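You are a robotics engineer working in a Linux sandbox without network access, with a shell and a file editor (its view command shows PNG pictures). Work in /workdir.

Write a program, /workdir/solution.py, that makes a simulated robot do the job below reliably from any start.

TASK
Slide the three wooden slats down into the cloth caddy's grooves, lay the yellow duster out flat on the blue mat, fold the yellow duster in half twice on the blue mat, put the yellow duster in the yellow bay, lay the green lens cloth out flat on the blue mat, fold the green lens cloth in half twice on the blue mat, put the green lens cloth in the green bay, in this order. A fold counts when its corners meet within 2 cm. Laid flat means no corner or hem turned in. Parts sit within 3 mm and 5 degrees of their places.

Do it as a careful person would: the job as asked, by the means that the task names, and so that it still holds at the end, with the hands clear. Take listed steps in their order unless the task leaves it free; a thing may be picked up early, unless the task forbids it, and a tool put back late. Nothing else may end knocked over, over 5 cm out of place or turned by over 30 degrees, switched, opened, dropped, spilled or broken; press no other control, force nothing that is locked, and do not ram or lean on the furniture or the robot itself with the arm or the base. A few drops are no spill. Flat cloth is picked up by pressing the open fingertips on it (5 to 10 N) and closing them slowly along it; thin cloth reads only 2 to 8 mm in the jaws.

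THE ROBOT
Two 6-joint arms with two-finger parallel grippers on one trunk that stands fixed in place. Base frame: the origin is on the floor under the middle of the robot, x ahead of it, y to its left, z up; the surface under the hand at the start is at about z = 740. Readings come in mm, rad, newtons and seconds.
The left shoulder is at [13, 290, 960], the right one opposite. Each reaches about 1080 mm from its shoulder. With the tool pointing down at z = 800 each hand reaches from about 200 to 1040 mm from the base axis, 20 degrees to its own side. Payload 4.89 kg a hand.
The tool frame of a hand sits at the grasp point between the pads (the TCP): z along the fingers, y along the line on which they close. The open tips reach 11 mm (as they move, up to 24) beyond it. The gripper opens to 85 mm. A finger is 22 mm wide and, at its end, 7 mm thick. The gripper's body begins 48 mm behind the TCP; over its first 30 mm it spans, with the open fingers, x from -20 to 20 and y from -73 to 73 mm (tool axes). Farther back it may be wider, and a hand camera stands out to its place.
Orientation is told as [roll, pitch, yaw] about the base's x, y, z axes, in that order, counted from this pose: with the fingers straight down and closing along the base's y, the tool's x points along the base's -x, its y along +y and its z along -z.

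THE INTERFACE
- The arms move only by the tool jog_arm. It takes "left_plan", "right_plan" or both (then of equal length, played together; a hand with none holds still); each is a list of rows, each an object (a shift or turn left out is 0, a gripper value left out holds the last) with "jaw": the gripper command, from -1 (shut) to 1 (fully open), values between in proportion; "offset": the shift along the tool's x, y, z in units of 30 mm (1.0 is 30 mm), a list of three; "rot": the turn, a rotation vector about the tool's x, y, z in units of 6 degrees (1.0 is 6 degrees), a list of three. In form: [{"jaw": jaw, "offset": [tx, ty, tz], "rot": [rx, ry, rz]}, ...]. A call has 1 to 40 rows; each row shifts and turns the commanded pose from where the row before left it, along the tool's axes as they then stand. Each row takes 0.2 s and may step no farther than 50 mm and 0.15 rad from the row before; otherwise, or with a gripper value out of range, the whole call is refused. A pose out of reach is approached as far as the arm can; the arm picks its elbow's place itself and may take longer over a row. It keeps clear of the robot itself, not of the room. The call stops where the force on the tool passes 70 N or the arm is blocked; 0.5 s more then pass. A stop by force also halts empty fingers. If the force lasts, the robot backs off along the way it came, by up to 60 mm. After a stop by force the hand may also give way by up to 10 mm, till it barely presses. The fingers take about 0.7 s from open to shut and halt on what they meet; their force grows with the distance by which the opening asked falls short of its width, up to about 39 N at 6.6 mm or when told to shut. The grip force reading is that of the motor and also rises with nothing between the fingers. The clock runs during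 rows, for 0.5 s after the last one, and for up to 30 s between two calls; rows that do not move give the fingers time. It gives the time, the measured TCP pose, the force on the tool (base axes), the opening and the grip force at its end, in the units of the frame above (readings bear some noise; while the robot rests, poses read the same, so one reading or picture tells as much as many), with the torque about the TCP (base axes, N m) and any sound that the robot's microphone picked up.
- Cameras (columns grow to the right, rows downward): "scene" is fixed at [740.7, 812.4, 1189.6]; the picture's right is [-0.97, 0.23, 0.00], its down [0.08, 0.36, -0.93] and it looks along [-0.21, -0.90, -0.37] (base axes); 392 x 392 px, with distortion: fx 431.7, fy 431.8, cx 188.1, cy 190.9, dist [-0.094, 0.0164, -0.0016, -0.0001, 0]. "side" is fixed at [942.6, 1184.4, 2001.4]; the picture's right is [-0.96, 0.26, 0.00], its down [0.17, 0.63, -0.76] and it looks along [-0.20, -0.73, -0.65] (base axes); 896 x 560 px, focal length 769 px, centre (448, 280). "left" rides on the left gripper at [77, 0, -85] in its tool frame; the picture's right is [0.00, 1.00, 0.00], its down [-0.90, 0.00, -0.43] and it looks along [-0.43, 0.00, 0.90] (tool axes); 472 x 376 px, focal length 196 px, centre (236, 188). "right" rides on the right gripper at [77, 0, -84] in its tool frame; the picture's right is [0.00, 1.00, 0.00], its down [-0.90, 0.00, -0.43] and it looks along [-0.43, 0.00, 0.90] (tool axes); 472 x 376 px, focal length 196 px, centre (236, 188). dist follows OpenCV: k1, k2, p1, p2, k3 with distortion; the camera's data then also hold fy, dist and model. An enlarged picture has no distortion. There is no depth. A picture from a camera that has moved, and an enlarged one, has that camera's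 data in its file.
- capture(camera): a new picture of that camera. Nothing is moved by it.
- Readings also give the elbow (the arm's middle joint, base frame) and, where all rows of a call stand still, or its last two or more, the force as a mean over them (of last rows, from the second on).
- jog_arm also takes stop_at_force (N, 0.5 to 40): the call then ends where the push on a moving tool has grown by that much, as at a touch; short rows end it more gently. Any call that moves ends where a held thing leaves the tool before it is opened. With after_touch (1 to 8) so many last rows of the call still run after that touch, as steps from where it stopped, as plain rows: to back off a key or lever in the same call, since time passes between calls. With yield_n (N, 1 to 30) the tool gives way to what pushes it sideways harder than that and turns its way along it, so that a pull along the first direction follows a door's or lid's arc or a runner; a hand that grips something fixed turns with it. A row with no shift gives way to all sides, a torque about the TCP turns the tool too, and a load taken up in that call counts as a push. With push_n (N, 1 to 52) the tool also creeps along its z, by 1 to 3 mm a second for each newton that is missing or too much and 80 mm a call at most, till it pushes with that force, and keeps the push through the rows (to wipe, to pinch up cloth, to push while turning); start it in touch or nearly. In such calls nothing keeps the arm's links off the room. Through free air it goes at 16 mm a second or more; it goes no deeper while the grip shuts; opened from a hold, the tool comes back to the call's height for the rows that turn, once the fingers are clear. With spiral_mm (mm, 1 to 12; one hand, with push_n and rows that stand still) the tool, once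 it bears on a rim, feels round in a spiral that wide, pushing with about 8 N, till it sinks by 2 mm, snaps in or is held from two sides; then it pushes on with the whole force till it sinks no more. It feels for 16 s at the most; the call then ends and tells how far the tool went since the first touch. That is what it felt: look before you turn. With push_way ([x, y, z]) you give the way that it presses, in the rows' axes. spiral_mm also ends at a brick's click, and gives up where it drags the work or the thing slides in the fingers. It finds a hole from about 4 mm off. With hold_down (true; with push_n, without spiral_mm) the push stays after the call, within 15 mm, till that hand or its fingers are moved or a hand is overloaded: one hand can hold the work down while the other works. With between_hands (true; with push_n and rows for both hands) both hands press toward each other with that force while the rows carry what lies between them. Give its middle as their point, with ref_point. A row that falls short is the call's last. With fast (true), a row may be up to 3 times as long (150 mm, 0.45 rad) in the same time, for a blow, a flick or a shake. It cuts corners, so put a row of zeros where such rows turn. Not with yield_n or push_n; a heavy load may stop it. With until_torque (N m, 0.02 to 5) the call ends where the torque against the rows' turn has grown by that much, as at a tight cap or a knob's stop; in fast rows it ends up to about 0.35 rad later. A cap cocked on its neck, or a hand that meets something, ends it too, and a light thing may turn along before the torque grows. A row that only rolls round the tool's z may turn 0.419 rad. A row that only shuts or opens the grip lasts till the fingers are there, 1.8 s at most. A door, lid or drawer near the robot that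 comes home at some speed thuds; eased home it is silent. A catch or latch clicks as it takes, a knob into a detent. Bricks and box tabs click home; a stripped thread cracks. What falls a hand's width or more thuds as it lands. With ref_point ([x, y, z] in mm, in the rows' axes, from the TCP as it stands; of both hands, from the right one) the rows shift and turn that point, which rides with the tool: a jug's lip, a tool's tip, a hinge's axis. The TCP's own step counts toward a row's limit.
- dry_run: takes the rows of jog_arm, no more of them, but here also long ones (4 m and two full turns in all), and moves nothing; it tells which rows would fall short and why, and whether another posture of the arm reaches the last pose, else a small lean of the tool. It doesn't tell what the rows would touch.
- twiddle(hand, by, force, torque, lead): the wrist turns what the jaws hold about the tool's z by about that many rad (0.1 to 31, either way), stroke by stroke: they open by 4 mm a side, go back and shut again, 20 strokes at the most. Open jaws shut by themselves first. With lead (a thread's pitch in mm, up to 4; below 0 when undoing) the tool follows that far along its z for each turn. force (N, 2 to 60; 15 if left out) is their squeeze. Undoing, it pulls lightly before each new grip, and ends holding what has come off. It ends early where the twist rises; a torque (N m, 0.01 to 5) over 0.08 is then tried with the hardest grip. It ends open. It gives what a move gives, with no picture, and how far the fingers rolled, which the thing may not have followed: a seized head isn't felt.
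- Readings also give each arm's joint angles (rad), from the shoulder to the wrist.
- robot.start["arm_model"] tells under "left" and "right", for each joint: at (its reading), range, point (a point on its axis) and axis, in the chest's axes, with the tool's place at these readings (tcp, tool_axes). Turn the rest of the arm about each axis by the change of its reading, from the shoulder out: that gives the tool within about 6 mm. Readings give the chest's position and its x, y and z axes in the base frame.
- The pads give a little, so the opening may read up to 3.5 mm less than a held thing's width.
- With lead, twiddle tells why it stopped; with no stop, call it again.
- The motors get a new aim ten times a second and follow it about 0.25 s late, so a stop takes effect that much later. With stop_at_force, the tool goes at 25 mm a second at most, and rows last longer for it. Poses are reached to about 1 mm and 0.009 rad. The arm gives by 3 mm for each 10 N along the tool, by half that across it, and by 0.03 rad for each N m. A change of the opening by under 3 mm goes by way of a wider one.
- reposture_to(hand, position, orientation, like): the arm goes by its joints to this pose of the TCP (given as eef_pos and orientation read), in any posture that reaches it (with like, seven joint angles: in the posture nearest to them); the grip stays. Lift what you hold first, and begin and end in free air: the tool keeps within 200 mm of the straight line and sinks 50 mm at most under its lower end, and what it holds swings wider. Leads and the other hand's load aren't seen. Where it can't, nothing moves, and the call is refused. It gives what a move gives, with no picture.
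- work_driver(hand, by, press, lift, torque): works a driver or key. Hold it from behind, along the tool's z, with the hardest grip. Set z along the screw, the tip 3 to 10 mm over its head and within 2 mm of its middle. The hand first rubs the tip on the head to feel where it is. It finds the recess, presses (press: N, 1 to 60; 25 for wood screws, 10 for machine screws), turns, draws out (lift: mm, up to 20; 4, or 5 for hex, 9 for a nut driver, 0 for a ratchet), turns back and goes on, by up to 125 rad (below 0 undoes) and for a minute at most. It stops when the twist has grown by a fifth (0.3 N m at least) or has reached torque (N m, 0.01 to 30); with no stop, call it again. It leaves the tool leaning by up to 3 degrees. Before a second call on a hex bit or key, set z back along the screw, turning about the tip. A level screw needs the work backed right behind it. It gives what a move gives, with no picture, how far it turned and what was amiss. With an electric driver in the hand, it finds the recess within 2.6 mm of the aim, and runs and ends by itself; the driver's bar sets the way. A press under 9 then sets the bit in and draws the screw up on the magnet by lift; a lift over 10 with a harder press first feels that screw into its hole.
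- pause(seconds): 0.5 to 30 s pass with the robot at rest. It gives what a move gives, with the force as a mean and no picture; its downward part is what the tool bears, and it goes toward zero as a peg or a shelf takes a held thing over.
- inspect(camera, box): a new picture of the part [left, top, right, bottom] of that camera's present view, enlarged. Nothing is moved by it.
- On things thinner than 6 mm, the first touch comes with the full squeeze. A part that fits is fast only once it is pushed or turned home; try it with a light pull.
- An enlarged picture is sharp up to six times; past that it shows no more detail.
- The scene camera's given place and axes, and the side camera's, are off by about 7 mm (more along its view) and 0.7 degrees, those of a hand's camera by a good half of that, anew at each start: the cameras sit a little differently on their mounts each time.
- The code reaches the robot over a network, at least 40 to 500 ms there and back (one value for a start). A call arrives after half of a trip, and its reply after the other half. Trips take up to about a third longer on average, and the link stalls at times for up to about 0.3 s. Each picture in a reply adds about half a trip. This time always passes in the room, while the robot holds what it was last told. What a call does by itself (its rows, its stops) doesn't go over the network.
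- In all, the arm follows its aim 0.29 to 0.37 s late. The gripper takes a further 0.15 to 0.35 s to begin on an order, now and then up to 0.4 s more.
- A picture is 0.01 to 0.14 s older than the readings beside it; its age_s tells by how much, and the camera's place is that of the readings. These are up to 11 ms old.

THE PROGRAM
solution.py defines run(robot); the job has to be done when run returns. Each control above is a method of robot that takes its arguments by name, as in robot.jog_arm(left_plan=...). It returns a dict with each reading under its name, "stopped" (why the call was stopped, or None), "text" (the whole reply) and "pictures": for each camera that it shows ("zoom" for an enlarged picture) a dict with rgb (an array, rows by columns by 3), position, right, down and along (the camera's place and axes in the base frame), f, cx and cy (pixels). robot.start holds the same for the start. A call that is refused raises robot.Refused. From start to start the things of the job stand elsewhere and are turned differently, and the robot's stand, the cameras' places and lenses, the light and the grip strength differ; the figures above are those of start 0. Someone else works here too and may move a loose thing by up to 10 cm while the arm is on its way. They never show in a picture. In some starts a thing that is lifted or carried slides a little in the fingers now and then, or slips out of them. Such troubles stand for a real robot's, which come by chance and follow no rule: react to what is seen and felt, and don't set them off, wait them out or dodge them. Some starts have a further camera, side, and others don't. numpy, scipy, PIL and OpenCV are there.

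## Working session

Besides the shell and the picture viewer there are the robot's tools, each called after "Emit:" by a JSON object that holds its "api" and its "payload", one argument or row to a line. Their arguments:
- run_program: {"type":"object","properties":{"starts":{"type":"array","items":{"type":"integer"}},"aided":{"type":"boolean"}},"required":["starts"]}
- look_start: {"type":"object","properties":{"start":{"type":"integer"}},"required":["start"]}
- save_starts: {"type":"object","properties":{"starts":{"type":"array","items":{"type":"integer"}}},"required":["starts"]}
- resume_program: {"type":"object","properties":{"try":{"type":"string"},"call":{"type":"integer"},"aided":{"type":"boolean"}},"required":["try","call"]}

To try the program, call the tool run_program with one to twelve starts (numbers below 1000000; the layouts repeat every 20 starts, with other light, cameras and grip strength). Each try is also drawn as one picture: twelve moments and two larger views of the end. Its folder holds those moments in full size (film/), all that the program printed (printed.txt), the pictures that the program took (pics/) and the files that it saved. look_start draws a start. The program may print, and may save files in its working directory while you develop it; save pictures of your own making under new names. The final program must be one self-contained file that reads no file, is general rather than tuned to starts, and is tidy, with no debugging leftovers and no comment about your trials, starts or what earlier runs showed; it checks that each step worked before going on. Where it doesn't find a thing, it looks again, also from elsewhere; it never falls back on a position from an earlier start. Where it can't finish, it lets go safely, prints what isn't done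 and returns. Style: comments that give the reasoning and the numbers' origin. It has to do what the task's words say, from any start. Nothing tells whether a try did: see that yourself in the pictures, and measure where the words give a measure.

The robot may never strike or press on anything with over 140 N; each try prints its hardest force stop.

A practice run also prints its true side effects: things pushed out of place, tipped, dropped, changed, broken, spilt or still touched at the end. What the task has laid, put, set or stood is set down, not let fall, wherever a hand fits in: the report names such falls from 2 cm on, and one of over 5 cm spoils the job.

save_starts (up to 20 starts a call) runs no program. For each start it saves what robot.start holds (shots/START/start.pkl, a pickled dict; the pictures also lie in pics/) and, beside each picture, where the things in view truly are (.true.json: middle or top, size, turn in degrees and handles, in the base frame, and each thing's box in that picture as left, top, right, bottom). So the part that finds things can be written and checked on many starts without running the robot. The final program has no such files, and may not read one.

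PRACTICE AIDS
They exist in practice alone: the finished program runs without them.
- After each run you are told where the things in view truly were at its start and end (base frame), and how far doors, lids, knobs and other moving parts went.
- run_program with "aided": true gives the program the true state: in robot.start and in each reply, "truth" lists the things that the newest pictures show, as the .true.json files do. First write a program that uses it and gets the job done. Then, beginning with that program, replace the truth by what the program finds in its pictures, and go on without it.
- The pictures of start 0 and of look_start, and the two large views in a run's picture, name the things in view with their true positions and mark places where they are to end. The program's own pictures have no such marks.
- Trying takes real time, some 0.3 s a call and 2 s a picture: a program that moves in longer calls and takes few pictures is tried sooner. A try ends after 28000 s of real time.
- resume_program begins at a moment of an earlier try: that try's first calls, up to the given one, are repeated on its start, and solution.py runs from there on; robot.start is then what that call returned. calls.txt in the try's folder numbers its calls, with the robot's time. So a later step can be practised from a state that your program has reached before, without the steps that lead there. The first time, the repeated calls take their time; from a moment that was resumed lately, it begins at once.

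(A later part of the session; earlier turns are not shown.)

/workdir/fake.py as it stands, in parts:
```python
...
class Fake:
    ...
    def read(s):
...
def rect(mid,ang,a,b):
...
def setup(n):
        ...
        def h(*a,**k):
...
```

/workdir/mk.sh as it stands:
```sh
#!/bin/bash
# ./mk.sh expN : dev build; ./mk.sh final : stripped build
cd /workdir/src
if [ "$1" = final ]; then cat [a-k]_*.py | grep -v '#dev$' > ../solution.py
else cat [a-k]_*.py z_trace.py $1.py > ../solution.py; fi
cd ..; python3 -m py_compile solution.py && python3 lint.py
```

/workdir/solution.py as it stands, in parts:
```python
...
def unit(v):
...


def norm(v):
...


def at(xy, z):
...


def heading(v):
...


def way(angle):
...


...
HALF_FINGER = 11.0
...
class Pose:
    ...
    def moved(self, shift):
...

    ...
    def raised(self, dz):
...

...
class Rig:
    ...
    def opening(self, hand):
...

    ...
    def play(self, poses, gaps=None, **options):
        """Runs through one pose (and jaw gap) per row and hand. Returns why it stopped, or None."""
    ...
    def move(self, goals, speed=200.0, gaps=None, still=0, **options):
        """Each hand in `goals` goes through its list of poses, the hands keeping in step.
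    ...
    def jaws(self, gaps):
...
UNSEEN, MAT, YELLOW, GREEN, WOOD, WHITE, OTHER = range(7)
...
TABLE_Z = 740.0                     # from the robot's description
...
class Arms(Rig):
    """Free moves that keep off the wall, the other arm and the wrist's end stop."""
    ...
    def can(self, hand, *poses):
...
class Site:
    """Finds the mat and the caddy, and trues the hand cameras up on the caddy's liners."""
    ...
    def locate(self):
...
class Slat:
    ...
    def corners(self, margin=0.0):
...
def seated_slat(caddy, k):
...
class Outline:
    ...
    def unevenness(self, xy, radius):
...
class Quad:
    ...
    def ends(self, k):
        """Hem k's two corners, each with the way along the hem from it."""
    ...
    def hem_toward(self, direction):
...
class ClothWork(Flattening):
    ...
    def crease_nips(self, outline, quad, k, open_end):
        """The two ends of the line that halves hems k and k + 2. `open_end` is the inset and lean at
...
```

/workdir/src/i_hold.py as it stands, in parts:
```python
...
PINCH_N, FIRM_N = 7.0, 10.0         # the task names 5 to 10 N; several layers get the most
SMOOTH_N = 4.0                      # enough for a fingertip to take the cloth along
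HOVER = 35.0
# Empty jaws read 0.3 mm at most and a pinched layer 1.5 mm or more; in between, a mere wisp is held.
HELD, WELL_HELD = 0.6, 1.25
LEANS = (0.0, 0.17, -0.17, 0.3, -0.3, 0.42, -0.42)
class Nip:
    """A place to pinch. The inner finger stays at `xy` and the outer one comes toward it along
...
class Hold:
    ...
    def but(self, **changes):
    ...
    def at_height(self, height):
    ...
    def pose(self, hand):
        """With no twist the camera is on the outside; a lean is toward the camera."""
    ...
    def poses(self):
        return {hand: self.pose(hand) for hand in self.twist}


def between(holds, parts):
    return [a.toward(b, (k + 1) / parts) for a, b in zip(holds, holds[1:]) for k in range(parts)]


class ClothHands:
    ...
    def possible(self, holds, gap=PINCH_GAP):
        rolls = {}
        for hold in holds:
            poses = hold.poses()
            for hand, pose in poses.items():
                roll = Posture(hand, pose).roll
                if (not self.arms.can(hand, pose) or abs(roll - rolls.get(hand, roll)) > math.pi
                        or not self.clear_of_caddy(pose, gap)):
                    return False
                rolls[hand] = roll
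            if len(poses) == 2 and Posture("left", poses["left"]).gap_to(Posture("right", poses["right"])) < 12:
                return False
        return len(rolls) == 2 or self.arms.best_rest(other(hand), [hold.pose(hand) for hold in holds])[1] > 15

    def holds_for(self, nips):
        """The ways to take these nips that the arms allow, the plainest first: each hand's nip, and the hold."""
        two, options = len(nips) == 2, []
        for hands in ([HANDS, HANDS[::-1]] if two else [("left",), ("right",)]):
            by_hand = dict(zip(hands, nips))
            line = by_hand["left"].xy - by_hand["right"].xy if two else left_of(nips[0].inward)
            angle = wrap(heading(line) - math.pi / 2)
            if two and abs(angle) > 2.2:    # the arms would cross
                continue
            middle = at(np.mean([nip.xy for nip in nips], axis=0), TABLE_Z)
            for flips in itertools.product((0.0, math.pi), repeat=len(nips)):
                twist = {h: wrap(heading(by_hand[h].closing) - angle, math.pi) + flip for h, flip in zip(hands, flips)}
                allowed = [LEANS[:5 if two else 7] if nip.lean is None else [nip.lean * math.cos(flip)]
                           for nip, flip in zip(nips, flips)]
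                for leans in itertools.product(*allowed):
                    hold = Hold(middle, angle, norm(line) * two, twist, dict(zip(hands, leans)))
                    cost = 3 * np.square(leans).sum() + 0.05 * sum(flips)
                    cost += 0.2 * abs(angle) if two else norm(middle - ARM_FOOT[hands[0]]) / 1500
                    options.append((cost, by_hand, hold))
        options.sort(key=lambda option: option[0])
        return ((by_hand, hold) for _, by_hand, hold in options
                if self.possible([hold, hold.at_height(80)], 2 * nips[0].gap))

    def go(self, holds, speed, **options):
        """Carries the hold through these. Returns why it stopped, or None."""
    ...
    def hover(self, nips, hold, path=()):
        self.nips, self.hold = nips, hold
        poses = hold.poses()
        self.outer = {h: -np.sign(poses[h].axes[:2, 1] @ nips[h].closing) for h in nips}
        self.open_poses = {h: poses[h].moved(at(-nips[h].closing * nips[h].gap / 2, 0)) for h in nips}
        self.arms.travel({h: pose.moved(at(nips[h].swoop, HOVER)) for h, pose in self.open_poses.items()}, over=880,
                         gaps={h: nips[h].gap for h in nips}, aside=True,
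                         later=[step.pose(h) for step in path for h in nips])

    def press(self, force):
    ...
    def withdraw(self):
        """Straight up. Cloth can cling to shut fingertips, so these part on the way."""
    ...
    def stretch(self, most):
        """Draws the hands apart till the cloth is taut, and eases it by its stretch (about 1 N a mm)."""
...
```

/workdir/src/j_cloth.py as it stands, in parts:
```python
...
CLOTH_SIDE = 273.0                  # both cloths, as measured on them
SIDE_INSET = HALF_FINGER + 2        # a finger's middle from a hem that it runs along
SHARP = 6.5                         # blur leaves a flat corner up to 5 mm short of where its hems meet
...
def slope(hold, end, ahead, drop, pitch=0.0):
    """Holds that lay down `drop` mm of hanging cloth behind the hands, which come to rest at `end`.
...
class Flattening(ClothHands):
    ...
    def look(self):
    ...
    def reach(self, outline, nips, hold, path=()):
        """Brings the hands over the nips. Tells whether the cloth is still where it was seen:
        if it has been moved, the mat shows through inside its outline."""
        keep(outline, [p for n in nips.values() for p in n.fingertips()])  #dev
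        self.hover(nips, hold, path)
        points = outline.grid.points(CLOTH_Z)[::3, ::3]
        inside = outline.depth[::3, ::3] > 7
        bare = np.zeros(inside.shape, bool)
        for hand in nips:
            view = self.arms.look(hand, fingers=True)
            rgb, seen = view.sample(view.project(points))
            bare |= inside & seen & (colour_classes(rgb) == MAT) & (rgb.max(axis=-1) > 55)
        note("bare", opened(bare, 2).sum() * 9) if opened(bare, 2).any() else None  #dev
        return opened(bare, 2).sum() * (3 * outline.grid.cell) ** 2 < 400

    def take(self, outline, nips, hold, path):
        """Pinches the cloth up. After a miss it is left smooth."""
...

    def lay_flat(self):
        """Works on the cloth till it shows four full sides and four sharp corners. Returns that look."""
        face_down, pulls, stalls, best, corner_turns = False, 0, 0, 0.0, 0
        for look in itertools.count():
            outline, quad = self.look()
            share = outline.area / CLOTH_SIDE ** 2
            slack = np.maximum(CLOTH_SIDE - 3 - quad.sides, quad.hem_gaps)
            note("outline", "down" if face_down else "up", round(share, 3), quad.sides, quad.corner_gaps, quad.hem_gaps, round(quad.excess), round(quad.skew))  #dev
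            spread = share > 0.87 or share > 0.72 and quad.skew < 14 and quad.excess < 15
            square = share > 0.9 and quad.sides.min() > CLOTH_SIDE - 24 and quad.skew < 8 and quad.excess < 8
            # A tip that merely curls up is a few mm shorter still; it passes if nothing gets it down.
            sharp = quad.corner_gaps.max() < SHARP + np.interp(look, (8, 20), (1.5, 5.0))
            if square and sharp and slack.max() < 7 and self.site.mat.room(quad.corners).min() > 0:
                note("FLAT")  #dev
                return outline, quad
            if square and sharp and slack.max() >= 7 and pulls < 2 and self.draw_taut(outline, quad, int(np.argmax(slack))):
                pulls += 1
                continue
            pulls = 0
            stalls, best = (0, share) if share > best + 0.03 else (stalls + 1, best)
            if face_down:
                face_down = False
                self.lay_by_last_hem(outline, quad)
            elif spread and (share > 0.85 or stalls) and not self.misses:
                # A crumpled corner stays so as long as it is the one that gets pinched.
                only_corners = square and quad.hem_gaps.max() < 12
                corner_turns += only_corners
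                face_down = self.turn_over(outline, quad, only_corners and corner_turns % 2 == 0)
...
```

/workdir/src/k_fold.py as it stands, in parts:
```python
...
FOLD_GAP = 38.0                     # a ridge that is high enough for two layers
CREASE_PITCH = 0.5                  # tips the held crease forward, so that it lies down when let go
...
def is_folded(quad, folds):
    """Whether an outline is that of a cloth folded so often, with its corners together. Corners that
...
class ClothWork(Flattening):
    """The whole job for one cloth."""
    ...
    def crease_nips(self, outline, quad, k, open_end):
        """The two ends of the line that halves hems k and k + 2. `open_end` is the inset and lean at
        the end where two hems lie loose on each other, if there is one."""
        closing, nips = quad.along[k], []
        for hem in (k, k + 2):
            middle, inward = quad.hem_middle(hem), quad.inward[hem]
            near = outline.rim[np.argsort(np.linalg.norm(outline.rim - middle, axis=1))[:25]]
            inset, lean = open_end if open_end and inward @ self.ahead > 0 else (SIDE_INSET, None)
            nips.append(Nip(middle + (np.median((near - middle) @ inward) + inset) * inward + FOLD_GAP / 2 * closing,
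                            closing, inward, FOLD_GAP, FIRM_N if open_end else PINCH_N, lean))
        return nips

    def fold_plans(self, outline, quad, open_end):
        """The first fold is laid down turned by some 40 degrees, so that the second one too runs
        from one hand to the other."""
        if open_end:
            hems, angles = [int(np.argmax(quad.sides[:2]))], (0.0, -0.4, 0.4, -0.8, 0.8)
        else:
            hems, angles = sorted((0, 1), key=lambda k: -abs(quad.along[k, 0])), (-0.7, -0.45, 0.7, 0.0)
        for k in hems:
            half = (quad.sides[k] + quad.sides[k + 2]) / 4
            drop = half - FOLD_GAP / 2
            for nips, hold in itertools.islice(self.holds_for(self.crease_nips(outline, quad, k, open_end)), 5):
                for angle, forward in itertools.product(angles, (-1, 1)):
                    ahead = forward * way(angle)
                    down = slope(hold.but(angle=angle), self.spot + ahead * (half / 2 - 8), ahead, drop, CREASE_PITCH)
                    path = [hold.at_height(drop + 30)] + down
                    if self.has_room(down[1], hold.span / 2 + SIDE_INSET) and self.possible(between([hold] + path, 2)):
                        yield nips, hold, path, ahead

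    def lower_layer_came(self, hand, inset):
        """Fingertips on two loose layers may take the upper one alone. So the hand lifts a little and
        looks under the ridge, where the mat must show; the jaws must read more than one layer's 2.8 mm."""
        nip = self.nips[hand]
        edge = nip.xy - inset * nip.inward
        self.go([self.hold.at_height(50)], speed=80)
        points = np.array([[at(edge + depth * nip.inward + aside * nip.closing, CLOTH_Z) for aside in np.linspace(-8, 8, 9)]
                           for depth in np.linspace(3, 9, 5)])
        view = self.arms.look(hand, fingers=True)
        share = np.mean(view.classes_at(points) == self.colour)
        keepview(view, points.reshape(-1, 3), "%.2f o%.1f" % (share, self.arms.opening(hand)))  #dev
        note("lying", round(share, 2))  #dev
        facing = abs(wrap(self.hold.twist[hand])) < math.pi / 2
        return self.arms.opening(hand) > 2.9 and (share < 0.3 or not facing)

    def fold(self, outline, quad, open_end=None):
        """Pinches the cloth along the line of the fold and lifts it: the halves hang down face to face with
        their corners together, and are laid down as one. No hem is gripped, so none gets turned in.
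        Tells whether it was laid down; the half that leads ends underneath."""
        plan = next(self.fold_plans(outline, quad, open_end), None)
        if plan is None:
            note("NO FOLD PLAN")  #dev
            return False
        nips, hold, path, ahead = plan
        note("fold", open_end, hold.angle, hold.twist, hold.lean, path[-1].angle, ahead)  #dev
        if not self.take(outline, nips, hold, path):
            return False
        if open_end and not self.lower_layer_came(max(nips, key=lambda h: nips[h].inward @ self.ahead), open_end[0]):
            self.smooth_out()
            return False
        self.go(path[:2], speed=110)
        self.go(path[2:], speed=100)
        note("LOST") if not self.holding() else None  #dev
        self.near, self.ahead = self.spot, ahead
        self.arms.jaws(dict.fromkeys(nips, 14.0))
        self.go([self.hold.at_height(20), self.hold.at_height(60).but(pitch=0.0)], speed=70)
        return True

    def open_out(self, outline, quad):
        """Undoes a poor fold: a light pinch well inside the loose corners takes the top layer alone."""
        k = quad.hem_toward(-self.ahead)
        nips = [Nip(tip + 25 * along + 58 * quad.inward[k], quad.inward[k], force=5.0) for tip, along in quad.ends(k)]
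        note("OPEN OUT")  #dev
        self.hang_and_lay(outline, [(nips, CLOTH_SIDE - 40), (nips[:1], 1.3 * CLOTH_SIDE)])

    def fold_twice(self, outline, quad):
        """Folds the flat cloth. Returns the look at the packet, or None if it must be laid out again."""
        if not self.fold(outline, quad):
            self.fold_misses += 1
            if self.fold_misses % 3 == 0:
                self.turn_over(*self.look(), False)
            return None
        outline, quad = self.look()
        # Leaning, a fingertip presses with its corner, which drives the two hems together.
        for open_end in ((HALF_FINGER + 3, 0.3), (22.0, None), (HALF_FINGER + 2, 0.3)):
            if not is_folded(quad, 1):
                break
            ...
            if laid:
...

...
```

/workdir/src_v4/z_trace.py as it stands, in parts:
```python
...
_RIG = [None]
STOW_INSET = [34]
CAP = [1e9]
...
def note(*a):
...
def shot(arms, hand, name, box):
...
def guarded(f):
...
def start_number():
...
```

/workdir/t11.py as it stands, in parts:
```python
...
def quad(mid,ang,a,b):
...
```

```bash
cd /workdir; python3 - <<'EOF'
p='src/i_hold.py'; s=open(p).read()
s=s.replace("abs(angle) > 2.2:    # the arms would cross","abs(angle) > 1.7:    # the arms would cross")
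s=s.replace('''        return ((by_hand, hold) for _, by_hand, hold in options
                if self.possible([hold, hold.at_height(80)], 2 * nips[0].gap))
''','''        return ((by_hand, hold) for _, by_hand, hold in options
                if all(self.arms.can(h, pose, pose.at_height(APPROACH_Z)) for h, pose in hold.open_poses(by_hand).items())
                and self.possible([hold, hold.at_height(80)], 2 * nips[0].gap))
''')
s=s.replace('''        return {hand: self.pose(hand) for hand in self.twist}

''','''        return {hand: self.pose(hand) for hand in self.twist}

    def open_poses(self, nips):
        return {hand: self.pose(hand).moved(at(-nip.closing * nip.gap / 2, 0)) for hand, nip in nips.items()}

''',1)
s=s.replace('''        poses = hold.poses()
        self.outer = {h: -np.sign(poses[h].axes[:2, 1] @ nips[h].closing) for h in nips}
        self.open_poses = {h: poses[h].moved(at(-nips[h].closing * nips[h].gap / 2, 0)) for h in nips}
''','''        self.open_poses = hold.open_poses(nips)
        self.outer = {h: -np.sign(pose.axes[:2, 1] @ nips[h].closing) for h, pose in self.open_poses.items()}
''')
s=s.replace("for h, pose in self.open_poses.items()}, over=880,\n","for h, pose in self.open_poses.items()}, APPROACH_Z,\n")
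s=s.replace("HOVER = 35.0\n","HOVER = 35.0\nAPPROACH_Z = 880.0                  # the fingertips then pass over a heap of cloth and over the caddy\n")
open(p,'w').write(s)

p='src/j_cloth.py'; s=open(p).read()
s=s.replace('''        self.hover(nips, hold, path)
        points = outline''','''        try:
            self.hover(nips, hold, path)
        except Trouble:
            self.misses += [nip.xy for nip in nips.values()]
            return False
        points = outline''')
s=s.replace('''    def lay_flat(self):''','''    def tip_out(self, outline, quad, k):
        """A creased corner stands up or leans inward, its tip at most twice as far in as its crease.
        Fingertips that pass just over the cloth push it over, then press the crease out."""
        arms, inward, crease = self.arms, unit(quad.middle - quad.corners[k]), quad.corner_gaps[k]
        stroke = crease + 33
        nip = Nip(quad.corners[k] + (crease - 5 + stroke) * inward, inward, gap=12.0)
        end = Nip(nip.xy - stroke * inward, inward, gap=12.0)
        nips, hold = next(((n, h) for n, h in self.holds_for([nip])
                           if self.possible([h.but(middle=at(end.xy, TABLE_Z))], 2 * end.gap)), (None, None))
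        note("tip out", k, round(crease), round(outline.unevenness(quad.corners[k] + (crease + 8) * inward, 12), 1), hold and hold.lean, SKIM[0])  #dev
        if hold is None or not self.reach(outline, nips, hold):
            return
        hand, = nips
        self.press(2)
        skim = arms.aim[hand].raised(SKIM[0])
        arms.move({hand: skim}, speed=20, still=1)
        arms.move({hand: skim.moved(at(-stroke * inward, 0))}, speed=40, still=1)
        shot(arms, hand, "skim", (156, 170, 316, 290))  #dev
        arms.play({hand: [arms.aim[hand]] * 5}, push_n=PINCH_N)
        self.withdraw()

    def lay_flat(self):''')
s=s.replace("face_down, pulls, stalls, best, corner_turns = False, 0, 0, 0.0, 0","face_down, pulls, tipped, stalls, best, corner_turns = False, 0, [], 0, 0.0, 0")
s=s.replace('''            pulls = 0
            stalls, best =''','''            last = quad.hem_toward(-self.ahead)
            in_play = (last, (last + 1) % 4) if face_down else range(4) if square else ()
            blunt = [k for k in in_play if SHARP + 1.5 < quad.corner_gaps[k] < 36
                     and all(norm(quad.corners[k] - done) > 60 for done in tipped)]
            if blunt:
                tipped.append(quad.corners[blunt[0]])
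                self.tip_out(outline, quad, blunt[0])
                continue
            pulls, tipped = 0, []
            stalls, best =''')
open(p,'w').write(s)

p='src/k_fold.py'; s=open(p).read()
s=s.replace('''            inset, lean = open_end if open_end and inward @ self.ahead > 0 else (SIDE_INSET, None)
            nips.append(Nip(middle + (np.median((near - middle) @ inward) + inset) * inward + FOLD_GAP / 2 * closing,
                            closing, inward, FOLD_GAP, FIRM_N if open_end else PINCH_N, lean))''',
'''            inset, lean = open_end[:2] if open_end and inward @ self.ahead > 0 else (SIDE_INSET, None)
            gap, force = open_end[2:4] if open_end else (FOLD_GAP, PINCH_N)
            middle = middle + (open_end[4] if open_end else 0) * closing
            near = outline.rim[np.argsort(np.linalg.norm(outline.rim - middle, axis=1))[:25]]
            nips.append(Nip(middle + (np.median((near - middle) @ inward) + inset) * inward + gap / 2 * closing,
                            closing, inward, gap, force, lean))
            if open_end and open_end[1] == "doze" and inward @ self.ahead > 0:
                nips[-1] = Nip(middle + (np.median((near - middle) @ inward) + inset) * inward, inward, gap=inset + 8, force=force)''')
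s=s.replace("drop = half - FOLD_GAP / 2","drop = half - (open_end[2] if open_end else FOLD_GAP) / 2")
s=s.replace('''    def open_out(self, outline, quad):''','''    def rehang(self, outline, quad):
        """Hung up by its crease again, a cloth that is folded once falls straight."""
        k = quad.hem_toward(self.ahead)
        if quad.sides[k] < 200:
            return False
        nips = [Nip(tip + 24 * along + 26 * quad.inward[k], quad.inward[k], gap=34.0, force=FIRM_N) for tip, along in quad.ends(k)]
        drop = CLOTH_SIDE / 2 - 18
        for nips, hold in itertools.islice(self.holds_for(nips), 5):
            forward = -np.sign(quad.inward[k] @ way(hold.angle))
            for angle in (-0.7, -0.45, 0.7, 0.0):
                ahead = forward * way(angle)
                down = slope(hold.but(angle=angle), self.spot + ahead * (CLOTH_SIDE / 4 - 8), ahead, drop, CREASE_PITCH)
                path = [hold.at_height(drop + 30)] + down
                if self.possible(between([hold] + path, 2)):
                    note("rehang", hold.angle, angle, forward)  #dev
                    if not self.take(outline, nips, hold, path):
                        return True
                    self.go(path[:2], speed=110)
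                    self.stretch(CLOTH_SIDE)
                    self.go([step.but(span=self.hold.span) for step in path[2:]], speed=100)
                    self.near, self.ahead = self.spot, ahead
                    self.arms.jaws(dict.fromkeys(nips, 14.0))
                    self.go([self.hold.at_height(20), self.hold.at_height(60).but(pitch=0.0)], speed=70)
                    return True
        return False

    def open_out(self, outline, quad):''')
s=s.replace("((HALF_FINGER + 3, 0.3), (22.0, None), (HALF_FINGER + 2, 0.3))","((14, 0.3, 38, 10, 0),) * 3")
s=s.replace('''        if open_end and not self.lower_layer_came(max(nips, key=lambda h: nips[h].inward @ self.ahead), open_end[0]):''',
'''        if open_end and (not self.lower_layer_came(max(nips, key=lambda h: nips[h].inward @ self.ahead), open_end[0]) or ABORT[0]):''')
s=s.replace('''note("lying", round(share, 2))''','''note("lying", round(share, 2), self.arms.opening(hand))''')
open(p,'w').write(s)
p='src/z_trace.py'; s=open(p).read()
s=s.replace("STOW_INSET = [34]","STOW_INSET = [30]\nSKIM = [2.5]\nABORT = [False]")
open(p,'w').write(s)
EOF
cat > src/exp19.py <<'EOF'
VARIANTS = [(14, 0.3, 56, 10), (14, 0.3, 38, 20), (20, 0.3, 56, 20), (7, None, 46, 10), (14, 0.3, 38, 5), (9, 0.3, 46, 10)]
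def run(robot):
    n = start_number()
    CAP[0] = 760
    SKIM[0] = (1.8, 3.5)[n % 2]
    arms = Arms(robot); site = Site(arms); site.locate()
    w = ClothWork(site, YELLOW)
    trial = 0
    while True:
        o, q = w.lay_flat()
        if not w.fold(o, q): continue
        o, q = w.look()
        while True:
            good = is_folded(q, 1)
            for _ in range(2):
                if not good and w.rehang(o, q):
                    o, q = w.look(); good = is_folded(q, 1)
            if not good and not (abs(q.sides.min() - 136) < 14 and q.sides.max() > 255 and q.skew < 7 and o.area > 0.45 * 273 ** 2):
                w.open_out(o, q); break
            last = arms.reading['time_s'] > 680
            v = VARIANTS[(n + trial) % 6] + ((0, 40, -40, 20, -20, 55, -55)[(trial + 1) % 7],)
            if last: v = ((24, "doze", 38, 10, 0), (20, 0.3, 56, 20, 0))[n % 2]
            ABORT[0] = not last
            note('TRIAL', v, good); trial += 1
            laid = w.fold(o, q, v)
            o, q = w.look()
            if last:
                is_folded(q, 2) if laid else None
                return
run = guarded(run)
EOF
python3 - <<'EOF'
p='/workdir/src/k_fold.py'; s=open(p).read()
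s=s.replace('''            inset, lean = open_end[:2] if open_end and inward @ self.ahead > 0 else (SIDE_INSET, None)
''','''            inset, lean = open_end[:2] if open_end and inward @ self.ahead > 0 else (SIDE_INSET, None)
''')
s=s.replace("return self.arms.opening(hand) > 2.9 and (share < 0.3 or not facing)","return nip.inward @ nip.closing > 0.9 or self.arms.opening(hand) > 2.9 and (share < 0.3 or not facing)")
open(p,'w').write(s)
EOF
./mk.sh exp19; cat > t15.py <<'EOF'
from fake import *
import solution as S
for n in (0,4,3):
    r,arms,site=setup(n); w=ClothWork(site,YELLOW); rgb=(200,155,45); m=r.mat.middle
    p=rect(m+(-20,60),.1,273,273); k=n%4; p=np.r_[p[:k],[p[k]+25*unit(p[k-1]-p[k]),p[k]+25*unit(p[(k+1)%4]-p[k])],p[k+1:]]
    r.polys=[(p,rgb)]
    o,q=w.look(); w.tip_out(o,q,int(np.argmax(q.corner_gaps)))
    w.ahead=-way(-.7); r.polys=[(rect(w.spot,heading(w.ahead),137,273),rgb)]
    o,q=w.look(); print(w.rehang(o,q), w.ahead)
    for v in [x+(40,) for x in S.VARIANTS]+[(24,"doze",38,10,0)]:
        pl=next(w.fold_plans(o,q,v),None); print(v, pl and (pl[1].lean, {h:round(t,2) for h,t in pl[1].twist.items()}, round(pl[1].span)))
    print(w.fold(o,q,v), r.worst)
EOF
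timeout 500 python3 t15.py 2>&1 | tail -32
```

```text
unused globals []
unknown attrs ['hand']
unused attrs ['above', 'apply', 'loss', 'misfit', 'mix', 'nips_at', 'offer', 'outlines', 'placed', 'wood_within']
2393 lines; longest 164
True [-0.8  0.6]
(14, 0.3, 56, 10, 40) None
(14, 0.3, 38, 20, 40) None
(20, 0.3, 56, 20, 40) None
(7, None, 46, 10, 40) None
(14, 0.3, 38, 5, 40) None
(9, 0.3, 46, 10, 40) None
(24, 'doze', 38, 10, 0) None
False 34.22434063963706
True [-0.8  0.6]
(14, 0.3, 56, 10, 40) None
(14, 0.3, 38, 20, 40) None
(20, 0.3, 56, 20, 40) None
(7, None, 46, 10, 40) None
(14, 0.3, 38, 5, 40) None
(9, 0.3, 46, 10, 40) None
(24, 'doze', 38, 10, 0) ({'right': 0.0, 'left': 0.3}, {'right': -1.38, 'left': 0.19}, 101)
True 16.19689116189592
True [-0.8  0.6]
(14, 0.3, 56, 10, 40) ({'right': 0.3, 'left': 0.17}, {'right': 0.0, 'left': 0.0}, 109)
(14, 0.3, 38, 20, 40) ({'right': 0.3, 'left': 0.17}, {'right': 0.0, 'left': 0.0}, 109)
(20, 0.3, 56, 20, 40) ({'right': 0.3, 'left': 0.17}, {'right': 0.0, 'left': 0.0}, 103)
(7, None, 46, 10, 40) ({'right': 0.17, 'left': 0.17}, {'right': 0.0, 'left': 0.0}, 116)
(14, 0.3, 38, 5, 40) ({'right': 0.3, 'left': 0.17}, {'right': 0.0, 'left': 0.0}, 109)
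(9, 0.3, 46, 10, 40) ({'right': 0.3, 'left': 0.0}, {'right': 0.0, 'left': 0.0}, 114)
(24, 'doze', 38, 10, 0) ({'right': 0.17, 'left': 0.17}, {'right': -1.38, 'left': 0.19}, 101)
True 11.018395275971145
```

```bash
cd /workdir; cat > t15.py <<'EOF'
from fake import *
import solution as S
for n in (0,4):
    r,arms,site=setup(n); w=ClothWork(site,YELLOW); rgb=(200,155,45); m=r.mat.middle
    r.polys=[(rect(m+(-20,60),.1,273,273),rgb)]
    o,q=w.look()
    w.ahead=-way(-.7); r.polys=[(rect(w.spot,heading(w.ahead),137,273),rgb)]; w.near=w.spot
    o,q=w.look(); print(w.spot,q.sides,q.middle)
    for v in [(14,.3,38,10,0),(14,.3,38,10,40),(14,.3,56,10,0)]:
        k=int(np.argmax(q.sides[:2])); nips=w.crease_nips(o,q,k,v)
        print(v,[n.xy for n in nips],[(h.lean,round(h.angle,2)) for _,h in itertools.islice(w.holds_for(nips),3)], next(w.fold_plans(o,q,v),None) is not None)
EOF
timeout 500 python3 t15.py 2>&1 | tail -32
```

```text
[592. 364.] [136.9 271.9 136.9 271.9] [591.7 363.7]
(14, 0.3, 38, 10, 0) [array([645.3, 343.4]), array([561.8, 413.8])] [] False
(14, 0.3, 38, 10, 40) [array([671.1, 374. ]), array([587.7, 444.3])] [] False
(14, 0.3, 56, 10, 0) [array([651.1, 350.3]), array([567.6, 420.7])] [] False
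[550. 328.] [136.9 271.9 136.9 271.9] [549.7 327.7]
(14, 0.3, 38, 10, 0) [array([603.3, 307.4]), array([519.8, 377.8])] [] False
(14, 0.3, 38, 10, 40) [array([629.1, 338. ]), array([545.7, 408.3])] [] False
(14, 0.3, 56, 10, 0) [array([609.1, 314.3]), array([525.6, 384.7])] [] False
```

```bash
cd /workdir; sed -i 's/    w = ClothWork(site, YELLOW)/    SlatWork(site).run()\n    w = ClothWork(site, YELLOW)/; s/CAP\[0\] = 760/CAP[0] = 860/; s/> 680/> 770/' src/exp19.py; ./mk.sh exp19 >/dev/null; cat > t15.py <<'EOF'
from fake import *
import solution as S
for n in (0,4,1):
    r,arms,site=setup(n); r.slats=[seated_slat(r.caddy,k) for k in(1,0,-1)]; w=ClothWork(site,YELLOW); rgb=(200,155,45); m=r.mat.middle
    p=rect(m+(-20,60),.1,273,273); k=n%4; p=np.r_[p[:k],[p[k]+25*unit(p[k-1]-p[k]),p[k]+25*unit(p[(k+1)%4]-p[k])],p[k+1:]]
    r.polys=[(p,rgb)]
    o,q=w.look(); w.tip_out(o,q,int(np.argmax(q.corner_gaps)))
    w.ahead=-way(-.7); r.polys=[(rect(w.spot,heading(w.ahead),137,273),rgb)]
    o,q=w.look(); print(w.rehang(o,q), w.ahead)
    for v in [x+(40,) for x in S.VARIANTS]+[(24,"doze",38,10,0)]:
        pl=next(w.fold_plans(o,q,v),None); print(v, pl and (pl[1].lean, round(pl[1].span)),end='')
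    print(w.fold(o,q,v), r.worst)
EOF
timeout 500 python3 t15.py 2>&1 | tail -32
```

```text
True [-0.8  0.6]
(14, 0.3, 56, 10, 40) ({'right': 0.3, 'left': 0.17}, 109)(14, 0.3, 38, 20, 40) ({'right': 0.3, 'left': 0.17}, 109)(20, 0.3, 56, 20, 40) ({'right': 0.3, 'left': 0.17}, 103)(7, None, 46, 10, 40) ({'right': 0.17, 'left': 0.17}, 116)(14, 0.3, 38, 5, 40) ({'right': 0.3, 'left': 0.17}, 109)(9, 0.3, 46, 10, 40) ({'right': 0.3, 'left': 0.0}, 114)(24, 'doze', 38, 10, 0) ({'right': 0.17, 'left': 0.17}, 101)True 10.879016163079541
True [-0.8  0.6]
(14, 0.3, 56, 10, 40) ({'right': 0.3, 'left': 0.17}, 109)(14, 0.3, 38, 20, 40) ({'right': 0.3, 'left': 0.17}, 109)(20, 0.3, 56, 20, 40) ({'right': 0.3, 'left': 0.17}, 103)(7, None, 46, 10, 40) ({'right': 0.17, 'left': 0.17}, 116)(14, 0.3, 38, 5, 40) ({'right': 0.3, 'left': 0.17}, 109)(9, 0.3, 46, 10, 40) ({'right': 0.3, 'left': 0.0}, 114)(24, 'doze', 38, 10, 0) ({'right': 0.17, 'left': 0.17}, 101)True 11.2882893350924
True [-0.8  0.6]
(14, 0.3, 56, 10, 40) ({'right': 0.3, 'left': 0.17}, 109)(14, 0.3, 38, 20, 40) ({'right': 0.3, 'left': 0.17}, 109)(20, 0.3, 56, 20, 40) ({'right': 0.3, 'left': 0.17}, 103)(7, None, 46, 10, 40) ({'right': 0.17, 'left': 0.17}, 116)(14, 0.3, 38, 5, 40) ({'right': 0.3, 'left': 0.17}, 109)(9, 0.3, 46, 10, 40) ({'right': 0.3, 'left': 0.0}, 114)(24, 'doze', 38, 10, 0) ({'right': 0.17, 'left': 0.17}, 101)True 10.98867341271233
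```

Emit:
{"api": "run_program", "payload": {
  "starts": [160,161,162,163,164,165,166,167,168,169,170,171],
  "aided": true
}}

```text
start 160: the program ran to its end; ended at 861 s after 390 calls; force stops 0; side effects: none; picture: runs/031_start160/film.png
truly, at the start (base frame, mm): cloth caddy middle [635.0, -200.0, 760.0], turned -90.0 degrees; caddy slat middle [497.0, 8.0, 763.0], turned -134.0 degrees; caddy slat middle [701.0, 105.0, 763.0], turned 88.0 degrees; caddy slat middle [633.0, 29.0, 763.0], turned 88.0 degrees; yellow duster middle [554.0, 263.0, 754.0]; blue mat top [670.0, 100.0, 740.0], turned 90.0 degrees; yellow bay top [541.0, -200.0, 744.0], turned 0.0 degrees; green lens cloth middle [592.0, -437.0, 756.0]; green bay top [729.0, -200.0, 744.0], turned 0.0 degrees
truly, at the end (base frame, mm): cloth caddy middle [635.0, -197.0, 760.0], turned -90.0 degrees; caddy slat middle [636.0, -197.0, 767.0], turned 90.0 degrees; caddy slat middle [824.0, -197.0, 767.0], turned 90.0 degrees; caddy slat middle [448.0, -198.0, 767.0], turned 90.0 degrees; yellow duster middle [655.0, 118.0, 748.0]; blue mat top [670.0, 100.0, 740.0], turned 90.0 degrees; yellow bay top [541.0, -197.0, 744.0], turned 0.0 degrees; green lens cloth middle [592.0, -437.0, 756.0]; green bay top [729.0, -196.0, 744.0], turned 0.0 degrees; red t-shirt middle [756.0, 581.0, 774.0]
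EXC TimeoutError('time cap')

start 161: the program ran to its end; ended at 863 s after 367 calls; force stops 0; side effects: yellow wiper is still touched; picture: runs/031_start161/film.png
truly, at the start (base frame, mm): cloth caddy middle [675.0, -200.0, 760.0], turned -91.0 degrees; caddy slat middle [531.0, 81.0, 763.0], turned -120.0 degrees; caddy slat middle [659.0, 37.0, 763.0], turned -116.0 degrees; caddy slat middle [820.0, 39.0, 763.0], turned -131.0 degrees; yellow duster middle [605.0, 215.0, 756.0]; blue mat top [720.0, 50.0, 740.0], turned 90.0 degrees; yellow bay top [581.0, -199.0, 744.0], turned -1.0 degrees; green lens cloth middle [642.0, -487.0, 756.0]; green bay top [769.0, -201.0, 744.0], turned -1.0 degrees
truly, at the end (base frame, mm): cloth caddy middle [673.0, -195.0, 760.0], turned -91.0 degrees; caddy slat middle [861.0, -198.0, 767.0], turned 89.0 degrees; caddy slat middle [673.0, -196.0, 767.0], turned 89.0 degrees; caddy slat middle [485.0, -193.0, 767.0], turned 89.0 degrees; yellow duster middle [632.0, 124.0, 747.0]; blue mat top [720.0, 50.0, 740.0], turned 90.0 degrees; yellow bay top [579.0, -194.0, 744.0], turned -1.0 degrees; green lens cloth middle [642.0, -487.0, 756.0]; green bay top [767.0, -196.0, 744.0], turned -1.0 degrees; red t-shirt middle [806.0, 531.0, 774.0]
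EXC TimeoutError('time cap')

start 162: the program ran to its end; ended at 813 s after 377 calls; force stops 0; side effects: none; picture: runs/031_start162/film.png
truly, at the start (base frame, mm): cloth caddy middle [540.0, -180.0, 760.0], turned -89.0 degrees; caddy slat middle [426.0, 74.0, 763.0], turned -88.0 degrees; caddy slat middle [481.0, 123.0, 763.0], turned 89.0 degrees; caddy slat middle [565.0, 75.0, 763.0], turned 111.0 degrees; yellow duster middle [454.0, 266.0, 756.0]; blue mat top [570.0, 100.0, 740.0], turned 90.0 degrees; yellow bay top [446.0, -182.0, 744.0], turned 1.0 degrees; green lens cloth middle [492.0, -437.0, 756.0]; green bay top [634.0, -179.0, 744.0], turned 1.0 degrees
truly, at the end (base frame, mm): cloth caddy middle [541.0, -179.0, 760.0], turned -89.0 degrees; caddy slat middle [541.0, -179.0, 767.0], turned 91.0 degrees; caddy slat middle [353.0, -181.0, 767.0], turned -89.0 degrees; caddy slat middle [729.0, -176.0, 767.0], turned 91.0 degrees; yellow duster middle [564.0, 161.0, 752.0]; blue mat top [570.0, 100.0, 740.0], turned 90.0 degrees; yellow bay top [447.0, -180.0, 744.0], turned 1.0 degrees; green lens cloth middle [492.0, -437.0, 756.0]; green bay top [635.0, -177.0, 744.0], turned 1.0 degrees

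start 163: the program ran to its end; ended at 862 s after 411 calls; force stops 0; side effects: yellow wiper is still touched; picture: runs/031_start163/film.png
truly, at the start (base frame, mm): cloth caddy middle [460.0, -224.0, 760.0], turned -89.0 degrees; caddy slat middle [342.0, 32.0, 763.0], turned 82.0 degrees; caddy slat middle [452.0, 9.0, 763.0], turned -101.0 degrees; caddy slat middle [613.0, -10.0, 763.0], turned -82.0 degrees; yellow duster middle [404.0, 213.0, 754.0]; blue mat top [520.0, 50.0, 740.0], turned 90.0 degrees; yellow bay top [366.0, -225.0, 744.0], turned 1.0 degrees; green lens cloth middle [442.0, -487.0, 756.0]; green bay top [554.0, -222.0, 744.0], turned 1.0 degrees
truly, at the end (base frame, mm): cloth caddy middle [458.0, -219.0, 760.0], turned -89.0 degrees; caddy slat middle [270.0, -222.0, 767.0], turned -89.0 degrees; caddy slat middle [646.0, -215.0, 767.0], turned 91.0 degrees; caddy slat middle [458.0, -219.0, 767.0], turned -89.0 degrees; yellow duster middle [570.0, 120.0, 743.0]; blue mat top [520.0, 50.0, 740.0], turned 90.0 degrees; yellow bay top [364.0, -221.0, 744.0], turned 1.0 degrees; green lens cloth middle [442.0, -487.0, 756.0]; green bay top [552.0, -217.0, 744.0], turned 1.0 degrees; red t-shirt middle [606.0, 531.0, 774.0]; orange t-shirt middle [823.0, 542.0, 771.0]
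EXC TimeoutError('time cap')

start 164: the program ran to its end; ended at 861 s after 447 calls; force stops 0; side effects: yellow wiper is still touched; picture: runs/031_start164/film.png
truly, at the start (base frame, mm): cloth caddy middle [426.0, -172.0, 760.0], turned -91.0 degrees; caddy slat middle [611.0, 12.0, 763.0], turned 10.0 degrees; caddy slat middle [298.0, 120.0, 763.0], turned 83.0 degrees; caddy slat middle [531.0, 108.0, 763.0], turned 174.0 degrees; yellow duster middle [354.0, 266.0, 755.0]; blue mat top [470.0, 100.0, 740.0], turned 90.0 degrees; yellow bay top [332.0, -170.0, 744.0], turned -1.0 degrees; green lens cloth middle [392.0, -437.0, 756.0]; green bay top [520.0, -173.0, 744.0], turned -1.0 degrees
truly, at the end (base frame, mm): cloth caddy middle [426.0, -170.0, 760.0], turned -91.0 degrees; caddy slat middle [614.0, -175.0, 767.0], turned -91.0 degrees; caddy slat middle [238.0, -165.0, 767.0], turned -91.0 degrees; caddy slat middle [427.0, -169.0, 767.0], turned 89.0 degrees; yellow duster middle [554.0, 156.0, 742.0]; blue mat top [470.0, 100.0, 740.0], turned 90.0 degrees; yellow bay top [332.0, -167.0, 744.0], turned -1.0 degrees; green lens cloth middle [392.0, -437.0, 756.0]; green bay top [520.0, -172.0, 744.0], turned -1.0 degrees; red t-shirt middle [556.0, 581.0, 774.0]; orange t-shirt middle [773.0, 593.0, 771.0]
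EXC TimeoutError('time cap')

start 165: the program ran to its end; ended at 844 s after 423 calls; force stops 0; side effects: none; picture: runs/031_start165/film.png
truly, at the start (base frame, mm): cloth caddy middle [421.0, -184.0, 760.0], turned -91.0 degrees; caddy slat middle [308.0, 53.0, 763.0], turned 140.0 degrees; caddy slat middle [407.0, 28.0, 763.0], turned -91.0 degrees; caddy slat middle [490.0, 63.0, 763.0], turned 104.0 degrees; yellow duster middle [354.0, 263.0, 754.0]; blue mat top [470.0, 100.0, 740.0], turned 90.0 degrees; yellow bay top [327.0, -182.0, 744.0], turned -1.0 degrees; green lens cloth middle [392.0, -437.0, 756.0]; green bay top [515.0, -186.0, 744.0], turned -1.0 degrees
truly, at the end (base frame, mm): cloth caddy middle [422.0, -183.0, 760.0], turned -91.0 degrees; caddy slat middle [423.0, -184.0, 767.0], turned 89.0 degrees; caddy slat middle [235.0, -179.0, 767.0], turned 89.0 degrees; caddy slat middle [610.0, -188.0, 767.0], turned 89.0 degrees; yellow duster middle [532.0, 136.0, 746.0]; blue mat top [470.0, 100.0, 740.0], turned 90.0 degrees; yellow bay top [328.0, -181.0, 744.0], turned -1.0 degrees; green lens cloth middle [392.0, -437.0, 756.0]; green bay top [516.0, -185.0, 744.0], turned -1.0 degrees

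start 166: the program ran to its end; ended at 865 s after 453 calls; force stops 0; side effects: none; picture: runs/031_start166/film.png
truly, at the start (base frame, mm): cloth caddy middle [435.0, -200.0, 760.0], turned -90.0 degrees; caddy slat middle [283.0, -9.0, 763.0], turned -131.0 degrees; caddy slat middle [584.0, 99.0, 763.0], turned 97.0 degrees; caddy slat middle [431.0, 5.0, 763.0], turned 73.0 degrees; yellow duster middle [354.0, 263.0, 754.0]; blue mat top [470.0, 100.0, 740.0], turned 90.0 degrees; yellow bay top [341.0, -200.0, 744.0], turned 0.0 degrees; green lens cloth middle [392.0, -437.0, 756.0]; green bay top [529.0, -200.0, 744.0], turned 0.0 degrees
truly, at the end (base frame, mm): cloth caddy middle [432.0, -198.0, 760.0], turned -90.0 degrees; caddy slat middle [244.0, -198.0, 767.0], turned -90.0 degrees; caddy slat middle [432.0, -198.0, 767.0], turned 90.0 degrees; caddy slat middle [620.0, -198.0, 767.0], turned -90.0 degrees; yellow duster middle [543.0, 134.0, 743.0]; blue mat top [470.0, 100.0, 740.0], turned 90.0 degrees; yellow bay top [338.0, -198.0, 744.0], turned 0.0 degrees; green lens cloth middle [392.0, -437.0, 756.0]; green bay top [526.0, -198.0, 744.0], turned 0.0 degrees; red t-shirt middle [556.0, 581.0, 774.0]
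EXC TimeoutError('time cap')

start 167: the program ran to its end; ended at 862 s after 433 calls; force stops 0; side effects: yellow wiper is still touched; picture: runs/031_start167/film.png
truly, at the start (base frame, mm): cloth caddy middle [532.0, -201.0, 760.0], turned -90.0 degrees; caddy slat middle [404.0, 54.0, 763.0], turned 107.0 degrees; caddy slat middle [494.0, 43.0, 763.0], turned -80.0 degrees; caddy slat middle [652.0, 94.0, 763.0], turned 3.0 degrees; yellow duster middle [454.0, 263.0, 754.0]; blue mat top [570.0, 100.0, 740.0], turned 90.0 degrees; yellow bay top [438.0, -202.0, 744.0], turned 0.0 degrees; green lens cloth middle [492.0, -437.0, 756.0]; green bay top [626.0, -200.0, 744.0], turned 0.0 degrees
truly, at the end (base frame, mm): cloth caddy middle [532.0, -200.0, 760.0], turned -90.0 degrees; caddy slat middle [344.0, -201.0, 767.0], turned 90.0 degrees; caddy slat middle [720.0, -199.0, 767.0], turned -90.0 degrees; caddy slat middle [532.0, -199.0, 767.0], turned -90.0 degrees; yellow duster middle [379.0, 132.0, 941.0]; blue mat top [570.0, 100.0, 740.0], turned 90.0 degrees; green lens cloth middle [492.0, -437.0, 756.0]; green bay top [626.0, -199.0, 744.0], turned 0.0 degrees
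EXC TimeoutError('time cap')

start 168: the program ran to its end; ended at 863 s after 414 calls; force stops 0; side effects: none; picture: runs/031_start168/film.png
truly, at the start (base frame, mm): cloth caddy middle [520.0, -157.0, 760.0], turned -91.0 degrees; caddy slat middle [393.0, 73.0, 763.0], turned 116.0 degrees; caddy slat middle [581.0, 75.0, 763.0], turned 176.0 degrees; caddy slat middle [640.0, -6.0, 763.0], turned -13.0 degrees; yellow duster middle [454.0, 263.0, 754.0]; blue mat top [570.0, 100.0, 740.0], turned 90.0 degrees; yellow bay top [426.0, -155.0, 744.0], turned -1.0 degrees; green lens cloth middle [492.0, -437.0, 756.0]; green bay top [614.0, -159.0, 744.0], turned -1.0 degrees
truly, at the end (base frame, mm): cloth caddy middle [519.0, -155.0, 760.0], turned -91.0 degrees; caddy slat middle [330.0, -151.0, 767.0], turned 89.0 degrees; caddy slat middle [519.0, -155.0, 767.0], turned 89.0 degrees; caddy slat middle [707.0, -159.0, 767.0], turned -91.0 degrees; yellow duster middle [575.0, 136.0, 742.0]; blue mat top [570.0, 100.0, 740.0], turned 90.0 degrees; yellow bay top [425.0, -153.0, 744.0], turned -1.0 degrees; green lens cloth middle [492.0, -437.0, 756.0]; green bay top [613.0, -157.0, 744.0], turned -1.0 degrees
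EXC TimeoutError('time cap')

start 169: the program ran to its end; ended at 864 s after 416 calls; force stops 0; side effects: yellow wiper is still touched; picture: runs/031_start169/film.png
truly, at the start (base frame, mm): cloth caddy middle [528.0, -195.0, 760.0], turned -90.0 degrees; caddy slat middle [347.0, 124.0, 763.0], turned -84.0 degrees; caddy slat middle [638.0, 69.0, 763.0], turned -69.0 degrees; caddy slat middle [440.0, 93.0, 763.0], turned -120.0 degrees; yellow duster middle [454.0, 263.0, 754.0]; blue mat top [570.0, 100.0, 740.0], turned 90.0 degrees; yellow bay top [434.0, -195.0, 744.0], turned 0.0 degrees; green lens cloth middle [492.0, -437.0, 756.0]; green bay top [622.0, -196.0, 744.0], turned 0.0 degrees
truly, at the end (base frame, mm): cloth caddy middle [529.0, -192.0, 760.0], turned -90.0 degrees; caddy slat middle [341.0, -190.0, 767.0], turned 90.0 degrees; caddy slat middle [529.0, -192.0, 767.0], turned -90.0 degrees; caddy slat middle [717.0, -193.0, 767.0], turned 89.0 degrees; yellow duster middle [663.0, 59.0, 823.0]; blue mat top [570.0, 100.0, 740.0], turned 90.0 degrees; yellow bay top [435.0, -191.0, 744.0], turned 0.0 degrees; green lens cloth middle [492.0, -437.0, 756.0]; green bay top [623.0, -193.0, 744.0], turned 0.0 degrees
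EXC TimeoutError('time cap')

start 170: the program ran to its end; ended at 863 s after 420 calls; force stops 0; side effects: yellow wiper is still touched; picture: runs/031_start170/film.png
truly, at the start (base frame, mm): cloth caddy middle [498.0, -216.0, 760.0], turned -89.0 degrees; caddy slat middle [599.0, -83.0, 763.0], turned -1.0 degrees; caddy slat middle [323.0, 125.0, 763.0], turned -115.0 degrees; caddy slat middle [503.0, 83.0, 763.0], turned 148.0 degrees; yellow duster middle [409.0, 218.0, 759.0]; blue mat top [520.0, 50.0, 740.0], turned 90.0 degrees; yellow bay top [404.0, -217.0, 744.0], turned 1.0 degrees; green lens cloth middle [442.0, -487.0, 756.0]; green bay top [592.0, -215.0, 744.0], turned 1.0 degrees
truly, at the end (base frame, mm): cloth caddy middle [498.0, -215.0, 760.0], turned -89.0 degrees; caddy slat middle [498.0, -216.0, 767.0], turned -89.0 degrees; caddy slat middle [310.0, -218.0, 767.0], turned 91.0 degrees; caddy slat middle [686.0, -214.0, 767.0], turned 91.0 degrees; yellow duster middle [553.0, 112.0, 742.0]; blue mat top [520.0, 50.0, 740.0], turned 90.0 degrees; yellow bay top [404.0, -216.0, 744.0], turned 1.0 degrees; green lens cloth middle [442.0, -487.0, 756.0]; green bay top [592.0, -214.0, 744.0], turned 1.0 degrees
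EXC TimeoutError('time cap')

start 171: the program ran to its end; ended at 862 s after 389 calls; force stops 0; side effects: none; picture: runs/031_start171/film.png
truly, at the start (base frame, mm): cloth caddy middle [485.0, -200.0, 760.0], turned -90.0 degrees; caddy slat middle [332.0, 123.0, 763.0], turned -132.0 degrees; caddy slat middle [459.0, 46.0, 763.0], turned -90.0 degrees; caddy slat middle [548.0, 17.0, 763.0], turned -54.0 degrees; yellow duster middle [407.0, 263.0, 756.0]; blue mat top [520.0, 100.0, 740.0], turned 90.0 degrees; yellow bay top [391.0, -200.0, 744.0], turned 0.0 degrees; green lens cloth middle [442.0, -437.0, 756.0]; green bay top [579.0, -200.0, 744.0], turned 0.0 degrees
truly, at the end (base frame, mm): cloth caddy middle [486.0, -195.0, 760.0], turned -90.0 degrees; caddy slat middle [486.0, -194.0, 767.0], turned 90.0 degrees; caddy slat middle [298.0, -194.0, 767.0], turned 90.0 degrees; caddy slat middle [674.0, -196.0, 767.0], turned -90.0 degrees; yellow duster middle [570.0, 141.0, 743.0]; blue mat top [520.0, 100.0, 740.0], turned 90.0 degrees; green lens cloth middle [442.0, -437.0, 756.0]; red t-shirt middle [606.0, 581.0, 774.0]
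EXC TimeoutError('time cap')
```

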